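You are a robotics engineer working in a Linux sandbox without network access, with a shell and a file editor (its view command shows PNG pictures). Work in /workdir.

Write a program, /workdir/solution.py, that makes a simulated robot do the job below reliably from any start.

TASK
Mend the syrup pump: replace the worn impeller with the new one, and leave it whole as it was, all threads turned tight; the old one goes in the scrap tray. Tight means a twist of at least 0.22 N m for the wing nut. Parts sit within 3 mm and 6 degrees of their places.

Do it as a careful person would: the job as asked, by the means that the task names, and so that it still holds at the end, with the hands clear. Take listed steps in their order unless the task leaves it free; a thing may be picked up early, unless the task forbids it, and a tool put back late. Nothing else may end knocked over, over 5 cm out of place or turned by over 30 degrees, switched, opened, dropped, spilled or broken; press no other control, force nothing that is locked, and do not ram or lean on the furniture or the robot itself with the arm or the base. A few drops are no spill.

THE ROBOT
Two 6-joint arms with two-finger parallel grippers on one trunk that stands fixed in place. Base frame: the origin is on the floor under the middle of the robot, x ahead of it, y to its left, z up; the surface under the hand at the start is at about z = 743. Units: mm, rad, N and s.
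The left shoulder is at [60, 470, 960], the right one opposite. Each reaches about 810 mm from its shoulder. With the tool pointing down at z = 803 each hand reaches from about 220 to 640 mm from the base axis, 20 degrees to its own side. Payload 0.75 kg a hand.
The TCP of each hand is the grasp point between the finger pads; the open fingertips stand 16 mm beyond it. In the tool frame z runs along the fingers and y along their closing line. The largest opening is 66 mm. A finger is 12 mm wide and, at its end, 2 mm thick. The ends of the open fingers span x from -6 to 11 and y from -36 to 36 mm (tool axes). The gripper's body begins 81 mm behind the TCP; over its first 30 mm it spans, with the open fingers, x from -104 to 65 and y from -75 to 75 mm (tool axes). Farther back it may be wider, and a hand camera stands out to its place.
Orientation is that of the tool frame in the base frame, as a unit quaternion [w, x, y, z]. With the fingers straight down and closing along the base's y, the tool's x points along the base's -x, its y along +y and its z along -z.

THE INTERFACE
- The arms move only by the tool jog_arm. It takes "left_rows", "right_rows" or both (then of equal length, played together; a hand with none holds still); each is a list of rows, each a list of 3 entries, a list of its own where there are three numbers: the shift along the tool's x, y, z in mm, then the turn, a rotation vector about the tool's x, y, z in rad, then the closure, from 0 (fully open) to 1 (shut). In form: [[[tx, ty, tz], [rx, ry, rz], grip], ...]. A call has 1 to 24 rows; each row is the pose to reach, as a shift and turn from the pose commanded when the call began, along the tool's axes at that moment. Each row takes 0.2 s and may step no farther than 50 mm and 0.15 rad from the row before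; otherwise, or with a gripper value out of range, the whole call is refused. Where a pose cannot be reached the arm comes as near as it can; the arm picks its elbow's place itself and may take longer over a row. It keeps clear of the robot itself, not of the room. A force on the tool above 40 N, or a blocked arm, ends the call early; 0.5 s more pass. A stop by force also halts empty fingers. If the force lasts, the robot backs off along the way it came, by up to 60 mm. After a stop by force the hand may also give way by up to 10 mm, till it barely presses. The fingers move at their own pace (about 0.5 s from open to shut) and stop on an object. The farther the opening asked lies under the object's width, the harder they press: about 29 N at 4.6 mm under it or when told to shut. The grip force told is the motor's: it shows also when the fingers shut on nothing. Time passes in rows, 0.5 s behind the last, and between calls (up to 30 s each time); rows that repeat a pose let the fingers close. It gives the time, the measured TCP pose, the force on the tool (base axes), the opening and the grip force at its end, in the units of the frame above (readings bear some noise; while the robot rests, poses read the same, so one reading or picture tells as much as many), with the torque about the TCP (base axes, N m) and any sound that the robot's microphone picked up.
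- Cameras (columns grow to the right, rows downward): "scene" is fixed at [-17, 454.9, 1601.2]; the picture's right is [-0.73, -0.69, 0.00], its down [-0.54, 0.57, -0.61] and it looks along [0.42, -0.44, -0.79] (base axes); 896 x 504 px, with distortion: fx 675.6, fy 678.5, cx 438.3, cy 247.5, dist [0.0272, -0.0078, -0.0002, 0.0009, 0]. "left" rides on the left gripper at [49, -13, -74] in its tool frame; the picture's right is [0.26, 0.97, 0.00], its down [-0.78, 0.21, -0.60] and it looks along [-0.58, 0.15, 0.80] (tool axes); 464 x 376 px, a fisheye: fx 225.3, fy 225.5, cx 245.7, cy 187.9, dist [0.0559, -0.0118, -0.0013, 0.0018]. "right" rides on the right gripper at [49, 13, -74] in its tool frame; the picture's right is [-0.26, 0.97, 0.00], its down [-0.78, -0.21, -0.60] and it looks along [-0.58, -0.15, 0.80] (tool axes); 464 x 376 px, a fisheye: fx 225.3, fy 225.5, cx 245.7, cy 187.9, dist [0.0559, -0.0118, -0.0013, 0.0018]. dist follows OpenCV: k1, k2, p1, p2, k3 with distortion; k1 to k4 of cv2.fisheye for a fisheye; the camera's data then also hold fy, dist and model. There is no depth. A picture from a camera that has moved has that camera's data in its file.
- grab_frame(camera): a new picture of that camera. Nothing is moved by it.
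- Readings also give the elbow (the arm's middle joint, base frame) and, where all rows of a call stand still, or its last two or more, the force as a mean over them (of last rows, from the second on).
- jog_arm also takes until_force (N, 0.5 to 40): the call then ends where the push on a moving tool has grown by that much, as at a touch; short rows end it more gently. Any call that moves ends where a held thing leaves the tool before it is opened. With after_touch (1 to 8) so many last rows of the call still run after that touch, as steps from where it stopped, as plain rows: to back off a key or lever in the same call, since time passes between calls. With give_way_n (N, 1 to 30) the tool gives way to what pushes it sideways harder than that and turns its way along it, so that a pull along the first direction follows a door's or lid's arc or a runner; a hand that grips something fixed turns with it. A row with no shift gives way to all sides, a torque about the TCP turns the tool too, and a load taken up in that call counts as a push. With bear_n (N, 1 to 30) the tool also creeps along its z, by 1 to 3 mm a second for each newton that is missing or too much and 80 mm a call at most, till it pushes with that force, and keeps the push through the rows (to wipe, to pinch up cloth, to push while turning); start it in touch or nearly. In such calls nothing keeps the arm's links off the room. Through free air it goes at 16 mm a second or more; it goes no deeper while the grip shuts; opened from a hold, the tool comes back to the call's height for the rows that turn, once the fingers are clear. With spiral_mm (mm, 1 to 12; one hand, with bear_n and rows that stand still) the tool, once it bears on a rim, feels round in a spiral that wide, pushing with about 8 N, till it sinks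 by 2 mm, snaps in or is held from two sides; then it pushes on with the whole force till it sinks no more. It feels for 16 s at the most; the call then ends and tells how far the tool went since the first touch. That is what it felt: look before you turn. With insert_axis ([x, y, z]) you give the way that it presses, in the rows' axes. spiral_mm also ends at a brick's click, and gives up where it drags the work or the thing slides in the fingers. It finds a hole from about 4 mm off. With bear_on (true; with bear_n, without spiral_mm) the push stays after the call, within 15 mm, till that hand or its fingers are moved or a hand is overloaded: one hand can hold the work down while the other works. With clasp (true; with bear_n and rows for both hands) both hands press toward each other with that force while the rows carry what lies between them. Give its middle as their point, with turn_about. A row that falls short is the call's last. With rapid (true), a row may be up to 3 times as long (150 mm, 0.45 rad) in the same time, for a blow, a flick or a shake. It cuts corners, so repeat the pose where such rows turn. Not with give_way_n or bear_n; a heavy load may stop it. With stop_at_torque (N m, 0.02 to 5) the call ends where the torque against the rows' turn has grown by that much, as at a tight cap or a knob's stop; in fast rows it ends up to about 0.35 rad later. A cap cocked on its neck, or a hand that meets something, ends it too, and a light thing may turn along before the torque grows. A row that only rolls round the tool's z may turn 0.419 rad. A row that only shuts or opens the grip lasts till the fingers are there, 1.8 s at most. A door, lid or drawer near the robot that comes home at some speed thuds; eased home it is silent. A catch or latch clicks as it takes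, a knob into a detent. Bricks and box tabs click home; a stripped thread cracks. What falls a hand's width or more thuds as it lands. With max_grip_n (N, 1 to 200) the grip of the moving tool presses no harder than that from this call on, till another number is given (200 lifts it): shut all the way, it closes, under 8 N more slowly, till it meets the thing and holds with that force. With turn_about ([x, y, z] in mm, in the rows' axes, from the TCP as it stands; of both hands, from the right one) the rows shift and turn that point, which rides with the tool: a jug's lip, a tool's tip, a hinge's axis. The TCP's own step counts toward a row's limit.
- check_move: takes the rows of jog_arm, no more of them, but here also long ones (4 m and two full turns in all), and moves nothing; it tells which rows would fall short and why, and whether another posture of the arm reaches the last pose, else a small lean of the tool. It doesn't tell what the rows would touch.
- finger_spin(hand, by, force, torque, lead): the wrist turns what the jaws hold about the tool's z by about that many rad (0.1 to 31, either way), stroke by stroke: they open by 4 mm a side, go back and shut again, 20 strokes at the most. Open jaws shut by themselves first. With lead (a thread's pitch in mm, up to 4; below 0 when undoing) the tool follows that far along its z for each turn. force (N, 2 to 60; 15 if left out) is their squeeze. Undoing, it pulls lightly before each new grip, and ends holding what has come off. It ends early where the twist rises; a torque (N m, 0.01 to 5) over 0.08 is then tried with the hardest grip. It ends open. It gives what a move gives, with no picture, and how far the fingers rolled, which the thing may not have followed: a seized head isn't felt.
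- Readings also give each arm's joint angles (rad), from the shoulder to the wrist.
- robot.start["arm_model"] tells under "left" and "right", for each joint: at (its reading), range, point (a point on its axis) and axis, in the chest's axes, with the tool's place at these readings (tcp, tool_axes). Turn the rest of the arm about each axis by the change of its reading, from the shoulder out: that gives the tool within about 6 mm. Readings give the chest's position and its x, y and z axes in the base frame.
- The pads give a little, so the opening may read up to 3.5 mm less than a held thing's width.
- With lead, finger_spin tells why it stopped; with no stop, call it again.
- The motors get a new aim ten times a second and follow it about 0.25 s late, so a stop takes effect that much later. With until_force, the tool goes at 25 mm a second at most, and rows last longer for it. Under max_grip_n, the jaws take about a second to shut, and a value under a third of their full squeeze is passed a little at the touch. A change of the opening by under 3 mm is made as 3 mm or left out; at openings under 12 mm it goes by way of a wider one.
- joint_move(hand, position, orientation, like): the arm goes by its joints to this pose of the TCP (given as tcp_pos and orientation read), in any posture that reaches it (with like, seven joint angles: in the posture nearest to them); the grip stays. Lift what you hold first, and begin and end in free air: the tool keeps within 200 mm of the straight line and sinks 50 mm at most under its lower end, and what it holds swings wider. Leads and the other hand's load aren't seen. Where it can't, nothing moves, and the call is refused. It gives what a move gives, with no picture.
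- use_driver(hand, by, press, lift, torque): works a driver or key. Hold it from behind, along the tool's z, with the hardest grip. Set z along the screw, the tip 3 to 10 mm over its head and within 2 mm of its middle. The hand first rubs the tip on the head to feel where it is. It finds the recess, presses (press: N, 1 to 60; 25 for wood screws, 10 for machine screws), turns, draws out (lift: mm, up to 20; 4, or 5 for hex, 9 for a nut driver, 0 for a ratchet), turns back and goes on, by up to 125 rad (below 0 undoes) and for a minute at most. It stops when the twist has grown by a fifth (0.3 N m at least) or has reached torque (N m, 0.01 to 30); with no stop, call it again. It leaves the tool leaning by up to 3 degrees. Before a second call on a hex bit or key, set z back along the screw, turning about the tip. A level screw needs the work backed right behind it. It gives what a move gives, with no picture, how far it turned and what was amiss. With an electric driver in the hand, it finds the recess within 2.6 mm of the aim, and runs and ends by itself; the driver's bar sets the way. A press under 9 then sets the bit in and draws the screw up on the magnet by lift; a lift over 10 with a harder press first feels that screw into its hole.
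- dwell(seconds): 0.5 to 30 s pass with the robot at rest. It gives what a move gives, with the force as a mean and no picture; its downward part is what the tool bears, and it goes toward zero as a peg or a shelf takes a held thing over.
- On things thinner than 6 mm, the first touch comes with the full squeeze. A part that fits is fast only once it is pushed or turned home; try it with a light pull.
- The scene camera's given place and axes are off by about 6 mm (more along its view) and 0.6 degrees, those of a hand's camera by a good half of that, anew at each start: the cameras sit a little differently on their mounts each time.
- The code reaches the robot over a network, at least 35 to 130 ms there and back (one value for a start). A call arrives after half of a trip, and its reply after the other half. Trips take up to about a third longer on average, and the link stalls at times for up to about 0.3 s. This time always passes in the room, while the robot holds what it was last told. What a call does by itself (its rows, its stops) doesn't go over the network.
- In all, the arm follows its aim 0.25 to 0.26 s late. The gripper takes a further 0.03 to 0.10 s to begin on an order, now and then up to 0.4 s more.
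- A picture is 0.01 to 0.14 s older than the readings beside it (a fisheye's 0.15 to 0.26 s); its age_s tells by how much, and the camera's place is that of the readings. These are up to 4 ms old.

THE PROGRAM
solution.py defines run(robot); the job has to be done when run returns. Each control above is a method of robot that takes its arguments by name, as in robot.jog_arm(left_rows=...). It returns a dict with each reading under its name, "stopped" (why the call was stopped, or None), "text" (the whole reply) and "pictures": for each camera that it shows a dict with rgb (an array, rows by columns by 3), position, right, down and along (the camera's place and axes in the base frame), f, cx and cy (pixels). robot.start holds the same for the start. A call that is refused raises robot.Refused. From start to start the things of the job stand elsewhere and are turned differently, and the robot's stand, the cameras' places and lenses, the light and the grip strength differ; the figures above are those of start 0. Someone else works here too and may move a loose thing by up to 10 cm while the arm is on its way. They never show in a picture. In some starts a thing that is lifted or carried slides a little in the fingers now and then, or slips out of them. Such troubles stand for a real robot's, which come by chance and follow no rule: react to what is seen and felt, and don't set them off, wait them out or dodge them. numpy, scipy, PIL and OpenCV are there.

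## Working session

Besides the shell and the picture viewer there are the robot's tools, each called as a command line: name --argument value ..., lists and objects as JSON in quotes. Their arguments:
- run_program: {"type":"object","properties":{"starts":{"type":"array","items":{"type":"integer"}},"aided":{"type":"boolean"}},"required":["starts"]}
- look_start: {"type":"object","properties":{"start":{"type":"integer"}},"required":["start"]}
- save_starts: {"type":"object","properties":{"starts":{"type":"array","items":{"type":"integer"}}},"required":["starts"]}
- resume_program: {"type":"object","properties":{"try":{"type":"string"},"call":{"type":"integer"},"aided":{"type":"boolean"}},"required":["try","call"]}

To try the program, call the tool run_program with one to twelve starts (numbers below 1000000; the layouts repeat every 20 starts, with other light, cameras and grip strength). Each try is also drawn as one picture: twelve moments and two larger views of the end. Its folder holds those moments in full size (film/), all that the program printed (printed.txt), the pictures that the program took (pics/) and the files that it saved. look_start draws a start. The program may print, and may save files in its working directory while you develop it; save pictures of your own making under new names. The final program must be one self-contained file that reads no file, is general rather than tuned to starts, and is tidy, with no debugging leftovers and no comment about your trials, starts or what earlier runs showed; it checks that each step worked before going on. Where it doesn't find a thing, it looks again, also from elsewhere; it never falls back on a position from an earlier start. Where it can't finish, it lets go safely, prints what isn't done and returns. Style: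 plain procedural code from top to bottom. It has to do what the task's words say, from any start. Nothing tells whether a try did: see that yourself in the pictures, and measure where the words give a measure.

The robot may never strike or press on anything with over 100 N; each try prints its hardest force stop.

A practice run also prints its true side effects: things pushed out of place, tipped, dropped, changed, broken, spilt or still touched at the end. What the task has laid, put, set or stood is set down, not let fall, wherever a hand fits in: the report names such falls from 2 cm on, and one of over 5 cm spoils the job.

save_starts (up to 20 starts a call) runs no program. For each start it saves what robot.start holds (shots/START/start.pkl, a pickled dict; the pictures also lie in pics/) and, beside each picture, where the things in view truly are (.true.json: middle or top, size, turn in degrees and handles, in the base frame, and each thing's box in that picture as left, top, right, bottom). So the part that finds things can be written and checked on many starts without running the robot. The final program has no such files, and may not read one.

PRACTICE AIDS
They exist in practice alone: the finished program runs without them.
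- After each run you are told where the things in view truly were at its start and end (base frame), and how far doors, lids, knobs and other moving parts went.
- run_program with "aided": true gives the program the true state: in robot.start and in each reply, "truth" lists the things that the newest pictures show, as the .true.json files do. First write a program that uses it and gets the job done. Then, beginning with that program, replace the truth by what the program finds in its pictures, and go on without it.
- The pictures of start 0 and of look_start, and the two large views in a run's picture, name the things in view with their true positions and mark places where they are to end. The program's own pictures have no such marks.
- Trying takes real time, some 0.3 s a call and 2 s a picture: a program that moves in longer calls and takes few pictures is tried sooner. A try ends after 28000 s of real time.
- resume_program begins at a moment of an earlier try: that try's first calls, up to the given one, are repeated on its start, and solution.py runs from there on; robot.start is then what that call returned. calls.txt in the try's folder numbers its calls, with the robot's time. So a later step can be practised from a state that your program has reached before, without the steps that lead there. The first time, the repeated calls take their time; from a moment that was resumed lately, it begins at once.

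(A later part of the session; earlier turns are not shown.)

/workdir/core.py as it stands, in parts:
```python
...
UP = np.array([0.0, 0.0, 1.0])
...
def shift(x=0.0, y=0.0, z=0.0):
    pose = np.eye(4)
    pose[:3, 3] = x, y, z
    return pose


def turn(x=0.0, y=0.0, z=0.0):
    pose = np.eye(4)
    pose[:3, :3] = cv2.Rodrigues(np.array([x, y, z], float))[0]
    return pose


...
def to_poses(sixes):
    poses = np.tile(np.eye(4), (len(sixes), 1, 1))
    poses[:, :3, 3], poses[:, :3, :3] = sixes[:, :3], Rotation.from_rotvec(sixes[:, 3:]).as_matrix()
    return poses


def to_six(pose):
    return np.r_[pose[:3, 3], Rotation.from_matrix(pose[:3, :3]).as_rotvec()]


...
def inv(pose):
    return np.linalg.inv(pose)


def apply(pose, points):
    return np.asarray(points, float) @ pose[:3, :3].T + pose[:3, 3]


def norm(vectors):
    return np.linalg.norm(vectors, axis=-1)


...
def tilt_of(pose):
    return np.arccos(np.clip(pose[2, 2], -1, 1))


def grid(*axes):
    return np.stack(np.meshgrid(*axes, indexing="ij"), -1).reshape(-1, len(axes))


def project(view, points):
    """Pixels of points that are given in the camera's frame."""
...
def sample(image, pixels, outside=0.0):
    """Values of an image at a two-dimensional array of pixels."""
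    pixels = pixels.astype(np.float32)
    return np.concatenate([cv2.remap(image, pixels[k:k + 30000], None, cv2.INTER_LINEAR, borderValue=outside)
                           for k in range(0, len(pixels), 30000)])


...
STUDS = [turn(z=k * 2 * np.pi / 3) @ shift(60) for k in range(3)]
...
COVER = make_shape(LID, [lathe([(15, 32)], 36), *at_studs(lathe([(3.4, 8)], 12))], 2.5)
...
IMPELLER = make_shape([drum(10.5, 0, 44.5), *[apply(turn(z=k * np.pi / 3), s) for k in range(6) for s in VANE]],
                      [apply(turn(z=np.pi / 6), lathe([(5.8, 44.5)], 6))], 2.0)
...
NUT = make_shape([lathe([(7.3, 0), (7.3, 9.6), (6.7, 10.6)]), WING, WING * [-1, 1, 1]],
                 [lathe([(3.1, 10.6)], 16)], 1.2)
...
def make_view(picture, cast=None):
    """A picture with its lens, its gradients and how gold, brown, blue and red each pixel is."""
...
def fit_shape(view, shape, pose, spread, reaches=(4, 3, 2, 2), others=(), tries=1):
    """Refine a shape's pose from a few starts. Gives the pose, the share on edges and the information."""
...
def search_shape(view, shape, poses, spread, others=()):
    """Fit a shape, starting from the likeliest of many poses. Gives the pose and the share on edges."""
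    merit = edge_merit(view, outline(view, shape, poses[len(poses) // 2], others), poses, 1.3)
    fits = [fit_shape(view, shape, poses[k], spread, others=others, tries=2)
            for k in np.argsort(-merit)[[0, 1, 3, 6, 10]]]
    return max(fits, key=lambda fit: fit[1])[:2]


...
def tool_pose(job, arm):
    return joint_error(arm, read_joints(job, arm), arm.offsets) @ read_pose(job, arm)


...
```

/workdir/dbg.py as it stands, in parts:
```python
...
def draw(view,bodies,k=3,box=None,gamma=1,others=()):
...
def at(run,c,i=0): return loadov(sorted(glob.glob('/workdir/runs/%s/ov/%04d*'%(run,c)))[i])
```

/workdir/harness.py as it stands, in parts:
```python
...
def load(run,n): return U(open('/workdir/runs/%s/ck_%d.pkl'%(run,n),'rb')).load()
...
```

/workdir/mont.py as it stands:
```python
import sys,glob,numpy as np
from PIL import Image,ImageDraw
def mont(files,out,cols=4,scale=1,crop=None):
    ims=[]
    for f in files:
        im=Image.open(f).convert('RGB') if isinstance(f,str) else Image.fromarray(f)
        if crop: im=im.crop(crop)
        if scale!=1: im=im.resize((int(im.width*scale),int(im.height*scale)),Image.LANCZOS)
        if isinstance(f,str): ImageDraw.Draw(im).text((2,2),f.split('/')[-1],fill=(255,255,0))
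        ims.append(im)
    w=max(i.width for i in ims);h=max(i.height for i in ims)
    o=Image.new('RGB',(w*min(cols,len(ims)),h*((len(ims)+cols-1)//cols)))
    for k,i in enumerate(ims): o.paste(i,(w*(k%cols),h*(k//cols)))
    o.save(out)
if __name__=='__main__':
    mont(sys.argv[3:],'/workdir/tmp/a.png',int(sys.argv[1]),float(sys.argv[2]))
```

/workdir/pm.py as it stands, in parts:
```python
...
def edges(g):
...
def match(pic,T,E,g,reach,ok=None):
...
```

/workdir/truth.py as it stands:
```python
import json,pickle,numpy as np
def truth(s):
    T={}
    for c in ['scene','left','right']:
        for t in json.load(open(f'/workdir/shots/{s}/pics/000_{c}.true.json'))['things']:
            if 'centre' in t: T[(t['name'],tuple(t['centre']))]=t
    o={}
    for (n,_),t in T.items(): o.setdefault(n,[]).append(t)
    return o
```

View /workdir/runs/030_start29/film.png

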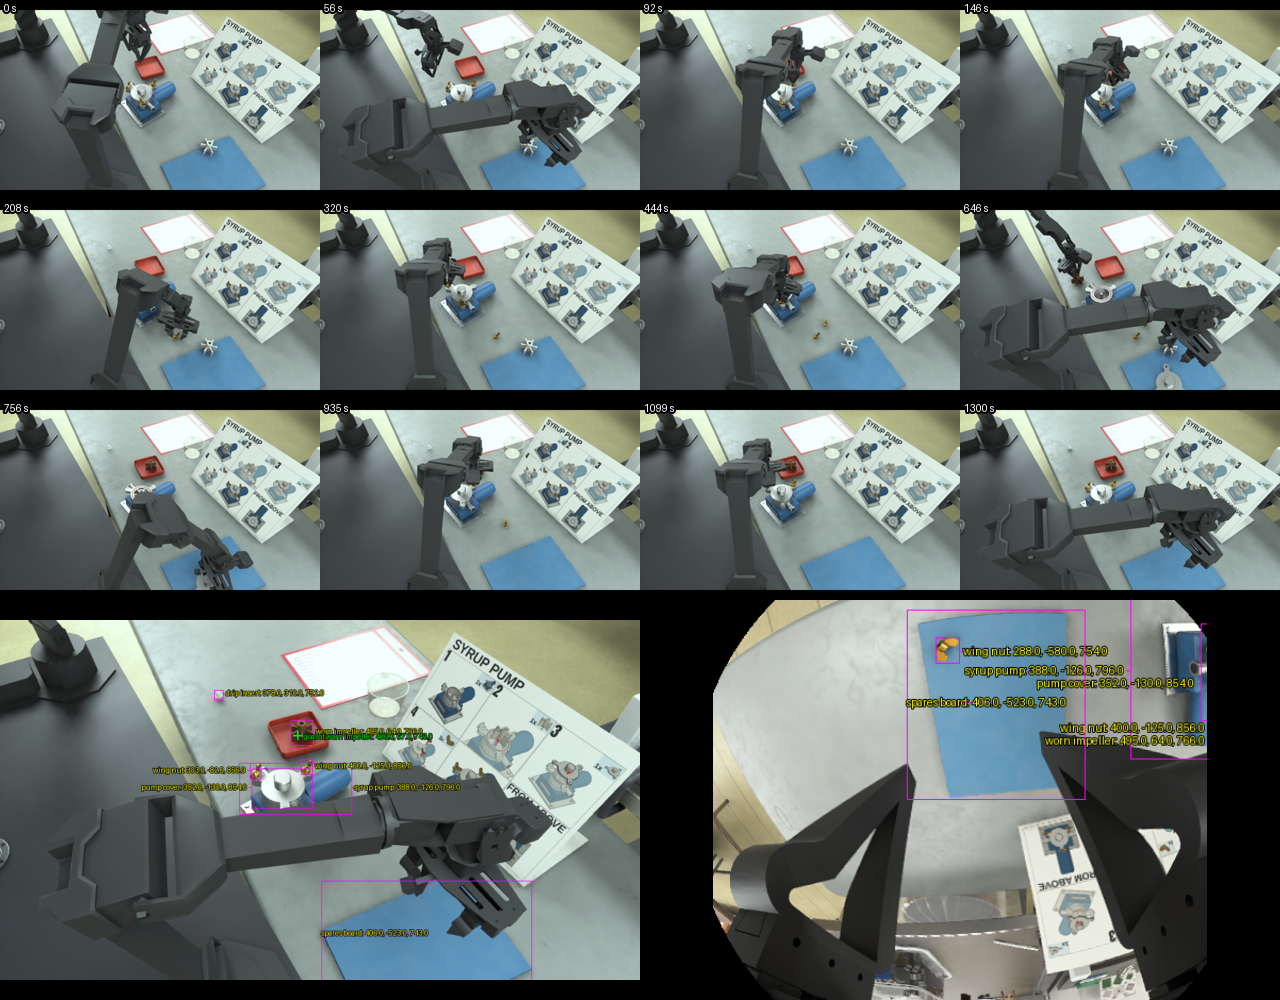

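```bash
cd /workdir; cat > t9.py <<'E'
from dbg import *
for c in (66,84,90,100,107,112,117):
    v=at('030_start36',c); pump=v.bodies[0][1]; seat=pump@STUDS[0]
    wings = grid([-16, -13, -10, 10, 13, 16], [0], [12, 20]); o=[]
    for z in (0,2,4,6,8,10):
        poses=[seat @ shift(z=z) @ turn(z=a) for a in np.arange(0, np.pi, 0.05)]
        gold = sample(cv2.GaussianBlur(v.gold,(0,0),2), np.array([project(v, apply(inv(v.camera) @ pose, wings)) for pose in poses])).mean(1)
        p,s,_=fit_shape(v,NUT,poses[gold.argmax()],[0.5, 0.5, 1.5, 0.005, 0.005, 0.08],tries=3)
        o.append('%.1f(%.2f,g%.2f,%.1f)'%(to_six(inv(seat)@p)[2],s,gold.max(),norm(to_six(inv(seat)@p)[:2])))
    p,s,_=fit_shape(v,NUT,v.bodies[1][1],[2,2,3,.005,.005,.08],tries=10)
    print(c,*o,'free',to_six(inv(seat)@p)[:3],round(s,2))
E
python t9.py
```

```text
66 1.3(0.59,g0.95,0.3) 1.6(0.59,g0.96,0.2) 2.0(0.57,g0.92,0.2) 2.5(0.56,g0.88,0.4) 8.2(0.27,g0.82,0.1) 10.0(0.20,g0.76,0.1) free [-0.11 -0.32  1.26] 0.6
84 -1.0(0.23,g0.89,0.2) 3.5(0.63,g0.93,0.5) 3.7(0.62,g0.93,0.4) 4.1(0.61,g0.86,0.3) 4.5(0.57,g0.76,0.3) 8.9(0.23,g0.69,0.7) free [0.63 0.26 3.27] 0.64
90 3.6(0.58,g0.92,0.5) 4.0(0.56,g0.95,0.3) 4.4(0.56,g0.97,0.2) 4.7(0.56,g0.94,0.2) 5.0(0.54,g0.90,0.3) 9.6(0.25,g0.84,0.1) free [-0.02 -0.22  4.27] 0.57
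100 0.1(0.22,g0.87,0.1) 4.5(0.62,g0.91,0.7) 4.9(0.60,g0.94,0.5) 5.3(0.58,g0.92,0.3) 5.7(0.55,g0.83,0.2) 8.1(0.40,g0.74,0.6) free [0.9  0.26 4.26] 0.63
107 4.2(0.57,g0.93,0.5) 4.6(0.58,g0.96,0.3) 4.9(0.58,g0.97,0.2) 5.2(0.58,g0.96,0.2) 5.4(0.57,g0.91,0.3) 8.6(0.34,g0.86,0.3) free [ 0.09 -0.16  5.04] 0.58
112 -1.0(0.21,g0.88,0.3) 4.1(0.63,g0.92,0.5) 4.4(0.64,g0.94,0.4) 4.7(0.63,g0.88,0.3) 5.1(0.60,g0.76,0.4) 9.6(0.21,g0.67,0.4) free [0.42 0.32 4.17] 0.64
117 3.0(0.57,g0.96,0.7) 3.6(0.60,g0.98,0.6) 3.9(0.60,g0.97,0.6) 4.3(0.60,g0.93,0.7) 7.6(0.27,g0.87,0.6) 9.5(0.22,g0.80,0.5) free [ 0.58 -0.33  4.1 ] 0.6
```

```bash
cd /workdir && python - <<'E'
import re,glob,numpy as np,harness
for d in sorted(glob.glob('runs/030*')+glob.glob('runs/029*'))[:14]:
    N=[(int(m[1]),m[2]) for l in open(d+'/notes.txt') if (m:=re.match(r'\[(\d+) \d+s\] (.*)',l))]
    f=lambda s:[float(x) for x in re.findall(r'-?\d+\.?\d*',s)]
    out=[];o=None
    for n,s in N:
        if s.startswith('CHECKPOINT'):
            if o: out.append('%.1f.. '%h0+' '.join(o[-3:]))
            o=[] if int(s.split()[1]) in (3,4,5) else None; cum=0; h0=None
        if o is None: continue
        if s.startswith('nut'): h=f(s)[4]
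        if s.startswith('rolled'):
            h0=h if h0 is None else h0; cum+=f(s)[0]/6.283; o.append('%.1f>%.1f'%(h,cum))
        if s.startswith('slide') and not o[-1].endswith('P'): o[-1]+='P'
    print(d[14:],'%.2f'%harness.load(d[5:],int(sorted(glob.glob(d+'/ck_1??.pkl'))[0][-7:-4])).scale,' | '.join(out))
E
```

```text
20 1.05 0.9.. 4.3>4.6 5.6>5.2 5.9>6.1P | 1.8.. 5.6>4.7P 6.1>5.3P 7.2>6.2P | 0.9.. 5.3>5.2 5.6>6.2P 6.9>6.7P
24 0.97 0.6.. 5.1>6.9 5.5>7.8 5.6>8.4P | 0.7.. 3.9>4.8 5.7>5.4 5.9>6.4P | 0.2.. 4.3>4.8 5.5>5.4 5.8>6.3P
27 1.05 0.4.. 5.3>5.4 3.8>6.3 6.4>7.0P | 2.0.. 5.9>3.6P 5.2>4.5 7.1>5.1P | 0.1.. 5.1>5.4 5.2>6.4 6.0>6.9P
33 0.99 0.3.. 5.0>5.5 5.9>6.4P 6.7>7.0P | 1.2.. 5.9>5.5P 6.4>6.0P 7.1>7.0P | 1.7.. 5.1>4.5 5.2>5.1 6.8>6.1P
34 0.99 2.2.. 3.8>3.1 5.2>3.7 5.6>4.6P | 0.9.. 4.8>3.7 5.3>4.6 6.2>5.2P | 1.9.. 5.9>3.1P 5.1>4.0 7.1>4.6P
38 0.97 1.3.. 4.6>3.2 5.2>3.8 6.2>4.8P | 1.9.. 4.6>3.1 4.3>3.6 6.1>4.6P | 1.5.. 4.6>4.2 5.2>4.8 6.2>5.7P
22 0.98 1.9.. 4.5>3.3 5.0>3.9 6.0>4.9P | 0.8.. 4.8>6.8 4.7>7.7 4.7>8.3P | 1.1.. 5.2>7.0 5.1>7.9 4.9>8.5P
29 1.02 0.9.. 5.2>4.5 5.7>5.1 6.7>6.0P | 1.3.. 5.9>5.1P 6.3>6.0P 7.4>6.6P | -0.1.. 4.7>4.9 6.0>5.5P 7.3>6.4P
31 0.97 0.5.. 5.0>5.4 4.1>6.4 6.3>6.9P | 1.6.. 6.5>5.2P 6.3>6.1P 7.8>6.7P | 0.8.. 5.3>4.9 6.4>5.5P 6.3>6.4P
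32 0.97 0.8.. 5.0>6.6 4.6>7.5 5.0>8.1P | -0.3.. 4.8>6.6 4.4>7.5 4.0>8.2P | 0.7.. 5.6>6.7 5.3>7.6 5.5>8.2P
35 1.05 0.8.. 5.0>4.7 6.1>5.3P 6.2>6.2P | 1.5.. 4.2>4.8 5.3>5.4 6.1>6.3P | 0.3.. 4.9>5.5 5.2>6.1 6.5>7.1P
36 1.00 0.7.. 5.1>6.2 4.3>6.7 4.1>7.7
40 1.05 0.4.. 3.6>4.6 4.5>5.2 6.8>6.2P | 0.6.. 4.3>4.7 5.1>5.3 5.9>6.2P | 0.0.. 5.1>5.2 5.6>6.1P 6.9>6.7P
46 1.02 1.0.. 5.0>4.6 5.3>5.2 5.7>6.1P | -0.1.. 4.8>7.0 4.7>7.6 4.6>8.5P | 1.0.. 5.3>4.7 5.5>5.3 6.3>6.2P
```

```bash
cd /workdir && cat > t9.py <<'E'
from dbg import *
import harness
def lying(shape,spin,tilt):
    pose=turn(y=tilt)@turn(z=spin); P=apply(pose,np.vstack(shape.solids)); return shift(*-(P.max(0)+P.min(0))[:2]/2,-P[:,2].min())@pose
ims=[]
for c in (123,128):
    v=at('030_start36',c); pump=v.bodies[0][1]; table=apply(pump,[0,0,-104])[2]
    for tilt in (1.57,1.8,2.04):
        poses=to_poses(grid(390+np.arange(-12,13,1.5),-170+np.arange(-12,13,1.5),[table],[0],[0],np.arange(-.5,.5,.1)))@lying(NUT,np.pi/2,tilt)
        p,s=search_shape(v,NUT,poses,[1.5,1.5,1.5,.03,.05,.03]); print(c,tilt,tilt_of(p),s,p[:3,3])
        u=project(v,apply(inv(v.camera),p[:3,3])); ims.append(draw(v,[(NUT,p)],6,(u[0]-30,u[1]-15,u[0]+30,u[1]+35)))
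mont(ims,'tmp/a.png',3)
for sh in (NUT,IMPELLER,COVER):
    P=np.random.default_rng(0).uniform(sh.edges[:,:3].min(0),sh.edges[:,:3].max(0),(200000,3)); ins=np.any([(P@f[:,:3].T+f[:,3]).max(1)<0 for f in sh.planes],0)
    print(P[ins].mean(0),P[ins&(norm(P[:,:2])>3.1)].mean(0))
E
python t9.py
```

```text
123 1.57 1.559444320764284 0.3133931882659781 [ 377.728 -176.009  744.684]
123 1.8 1.8060326947920249 0.27010008292023635 [ 378.897 -173.281  746.434]
123 2.04 2.0480200730883626 0.2775541886014028 [ 382.263 -173.05   748.955]
128 1.57 1.5730847565835817 0.37502474553224513 [ 376.477 -175.883  744.496]
128 1.8 1.8013384156248273 0.36848263173010815 [ 374.94  -174.96   746.359]
128 2.04 2.036511615035276 0.3477812907500622 [ 375.938 -172.719  748.998]
[-0.027 -0.016  8.384] [-0.028 -0.015  8.752]
[ 0.013 -0.182 18.321] [ 0.015 -0.19  18.135]
[-0.005 -0.138  8.208] [-0.005 -0.141  8.123]
```

View /workdir/tmp/a.png

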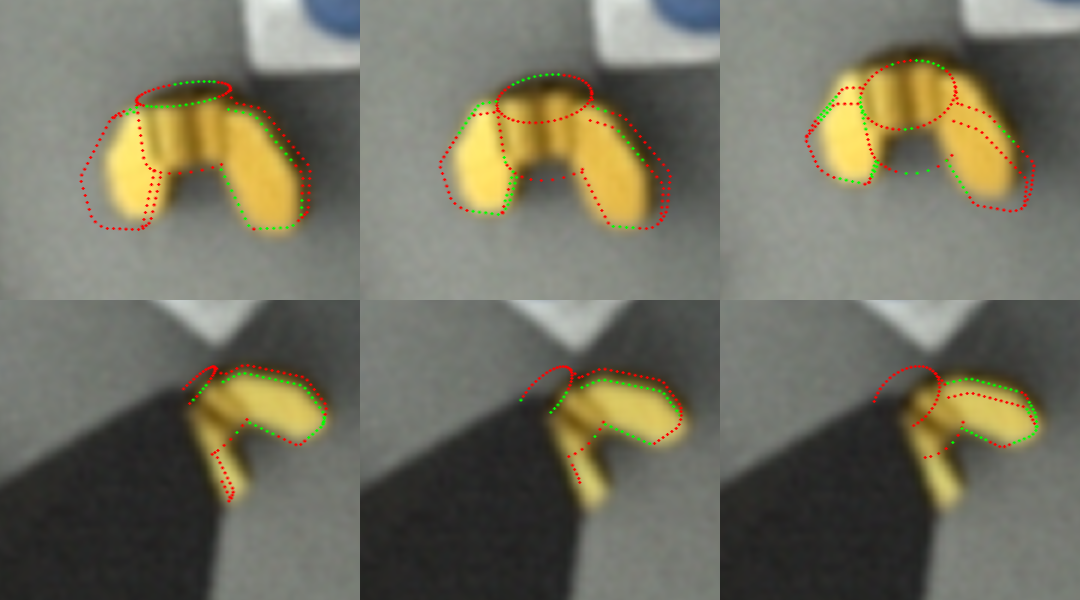

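```bash
cd /workdir && cat > t9.py <<'E'
from dbg import *
import harness,json
from PIL import Image
def lying(shape,spin,tilt):
    pose=turn(y=tilt)@turn(z=spin); P=apply(pose,np.vstack(shape.solids)); return shift(*-(P.max(0)+P.min(0))[:2]/2,-P[:,2].min())@pose
ims=[]
for c in (123,128):
    v=at('030_start36',c); pump=v.bodies[0][1]; table=apply(pump,[0,0,-104])[2]
    for spin in (-.3,0,.3):
        poses=to_poses(grid(390+np.arange(-12,13,1.5),-170+np.arange(-12,13,1.5),[table],[0],[0],np.arange(-.5,.5,.1)))@lying(NUT,np.pi/2+spin,np.pi/2)
        p,s=search_shape(v,NUT,poses,[1.5,1.5,1.5,.05,.05,.05]); print(c,spin,tilt_of(p),s,p[:3,3],p[2,:3])
        u=project(v,apply(inv(v.camera),p[:3,3])); ims.append(draw(v,[(NUT,p)],5,(u[0]-30,u[1]-15,u[0]+30,u[1]+35)))
mont(ims,'tmp/a.png',3)
E
python t9.py
```

```text
123 -0.3 1.5609305926820514 0.28663628591648643 [ 377.647 -173.806  744.324] [-0.297  0.955  0.01 ]
123 0 1.5463455551830383 0.32847489606270885 [ 377.663 -175.252  744.903] [0.023 0.999 0.024]
123 0.3 1.5745358939609504 0.4622250786777281 [ 377.342 -175.316  745.11 ] [ 0.284  0.959 -0.004]
128 -0.3 1.5536755346005482 0.509279497764977 [ 376.871 -177.153  745.269] [-0.294  0.956  0.017]
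128 0 1.5761495918609438 0.380888742429366 [ 375.308 -174.925  744.709] [-0.021  1.    -0.005]
128 0.3 1.5626817863503244 0.3886520185848867 [ 377.012 -174.053  744.348] [0.281 0.96  0.008]
```

View /workdir/tmp/a.png

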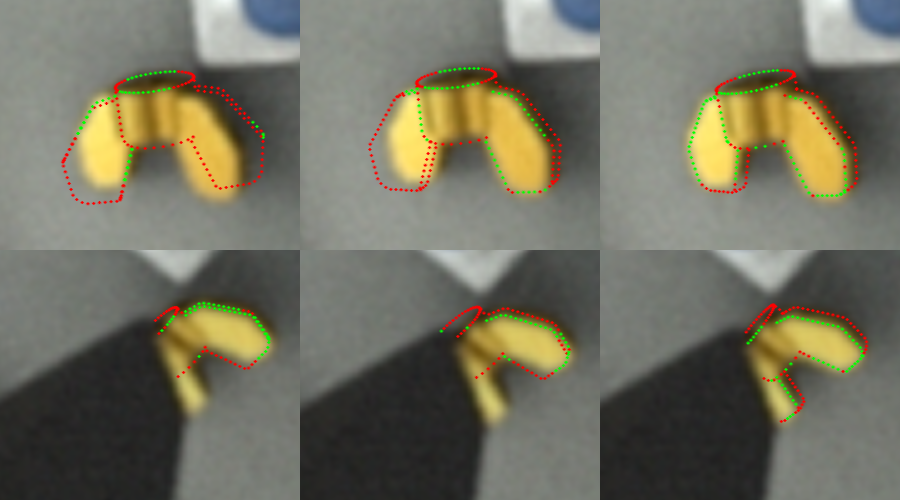

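```bash
cd /workdir && ls runs/030_start29/film && cat > t9.py <<'E'
from dbg import *
import harness,json
from PIL import Image
run='030_start29'
L=pickle.load(open(f'runs/{run}/log.pkl','rb')); job=harness.load(run,776); ims=[]
v=make_view(L[0][2]['pictures']['scene'])
fs=sorted(glob.glob(f'runs/{run}/film/*'))
for f,t in ((fs[0],0),(fs[1],56),(fs[2],92),(fs[4],208)):
    job.reading=min((r for n,a,r in L if 'right_tcp_pos' in r),key=lambda r:abs(r['time_s']-t))
    T=tool_pose(job,job.arms[1]); im=np.array(Image.open(f).convert('RGB').resize((896,504))); k=2.5
    im=cv2.resize((255*(im/255)**.6).astype(np.uint8),None,fx=k,fy=k,interpolation=cv2.INTER_CUBIC)
    for z in (-81,-111):
        u=project(v,apply(inv(v.camera)@T,[(-104,-75,z),(65,-75,z),(65,75,z),(-104,75,z)])); cv2.polylines(im,[(u*k).astype(np.int32)],True,(255,0,0) if z>-100 else (0,0,255),1)
    for p in ((49,13,-74),(3,33,15),(3,-33,15),(-104,0,-81)): cv2.circle(im,tuple((project(v,apply(inv(v.camera)@T,p))*k).astype(int)),3,(0,255,0),-1)
    c=(u.mean(0)*k).astype(int)+300; im=np.pad(im,((300,300),(300,300),(0,0))); ims.append(im[c[1]-220:c[1]+260,c[0]-280:c[0]+280])
mont(ims,'tmp/a.png',2)
E
python t9.py
```

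```text
00_0s.png
01_56s.png
02_92s.png
03_146s.png
04_208s.png
05_320s.png
06_444s.png
07_646s.png
08_756s.png
09_935s.png
10_1099s.png
11_1300s.png
```

View /workdir/tmp/a.png

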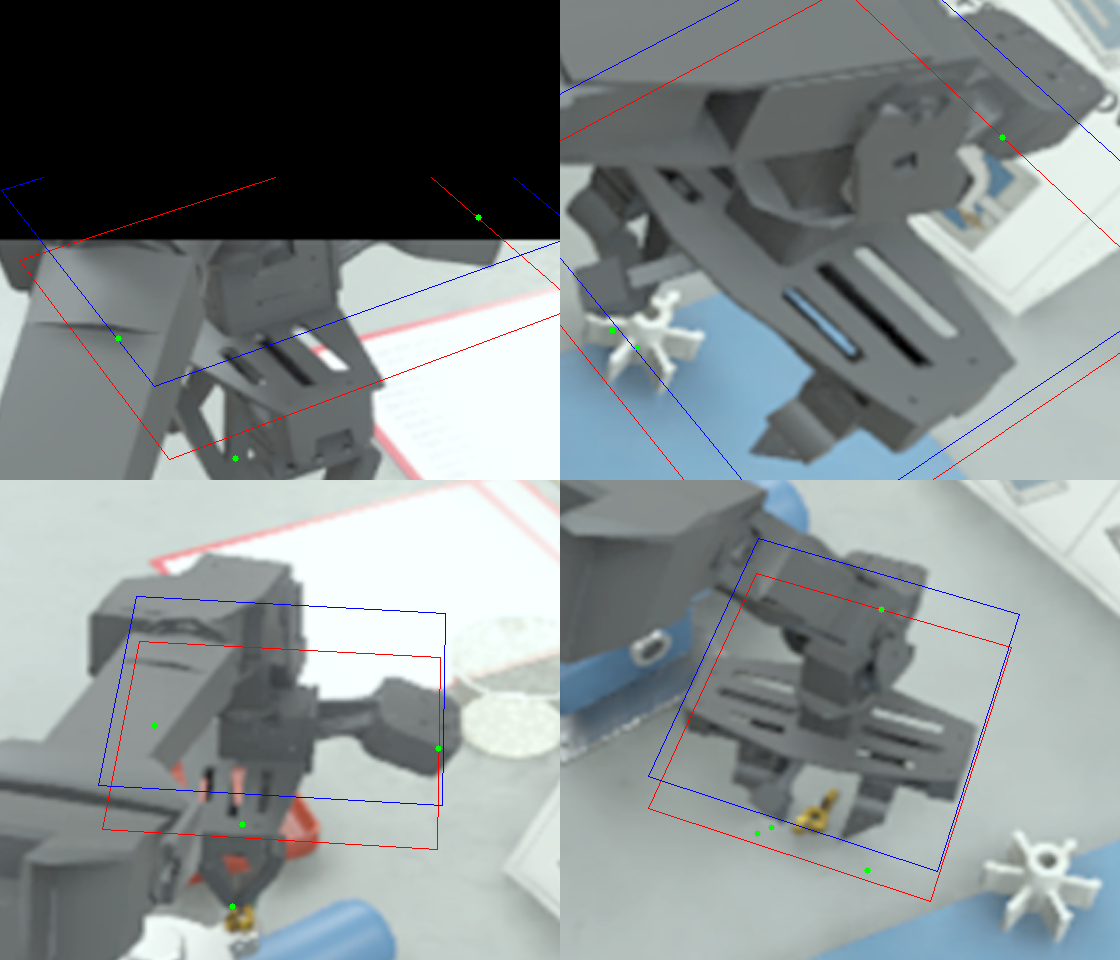

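```bash
cd /workdir && cat > t9.py <<'E'
from dbg import *
for sh,c,per in ((NUT,8.75,np.pi),(NUT,10.5,np.pi),(IMPELLER,18,np.pi/3),(COVER,8,2*np.pi/3)):
    F=ConvexHull(np.vstack(sh.solids)-c*UP).equations
    G=F[((-F[:,3:]*F[:,:3])@F[:,:3].T+F[:,3]).max(1)<.01]
    print(sorted({(round(float(np.arccos(np.clip(-f[2],-1,1))),2),round(float((-np.arctan2(f[1],f[0]))%per),2),round(-float(f[3]),1)) for f in G}))
E
python t9.py
```

```text
[(0.0, 0.0, 8.8), (0.75, 0.65, 11.3), (0.75, 2.49, 11.3), (1.57, 1.27, 7.3), (1.57, 1.44, 7.2), (1.57, 1.7, 7.2), (1.57, 1.87, 7.3), (2.01, 1.57, 7.0), (3.14, 0.0, 12.8)]
[(0.0, 0.0, 10.5), (1.71, 0.0, 19.1), (2.01, 1.57, 6.2), (3.14, 0.0, 11.0)]
[(0.0, 0.0, 18.0), (1.57, 0.52, 26.3), (2.32, 0.52, 25.7), (3.14, 0.0, 26.5)]
[(0.0, 0.0, 8.0), (1.57, 1.0, 44.0), (1.57, 1.09, 44.0), (2.45, 0.99, 28.0), (2.45, 1.0, 28.0), (2.45, 1.09, 28.0), (2.45, 1.11, 28.0), (2.58, 0.79, 28.3), (2.58, 1.31, 28.3), (3.14, 0.0, 24.0)]
```

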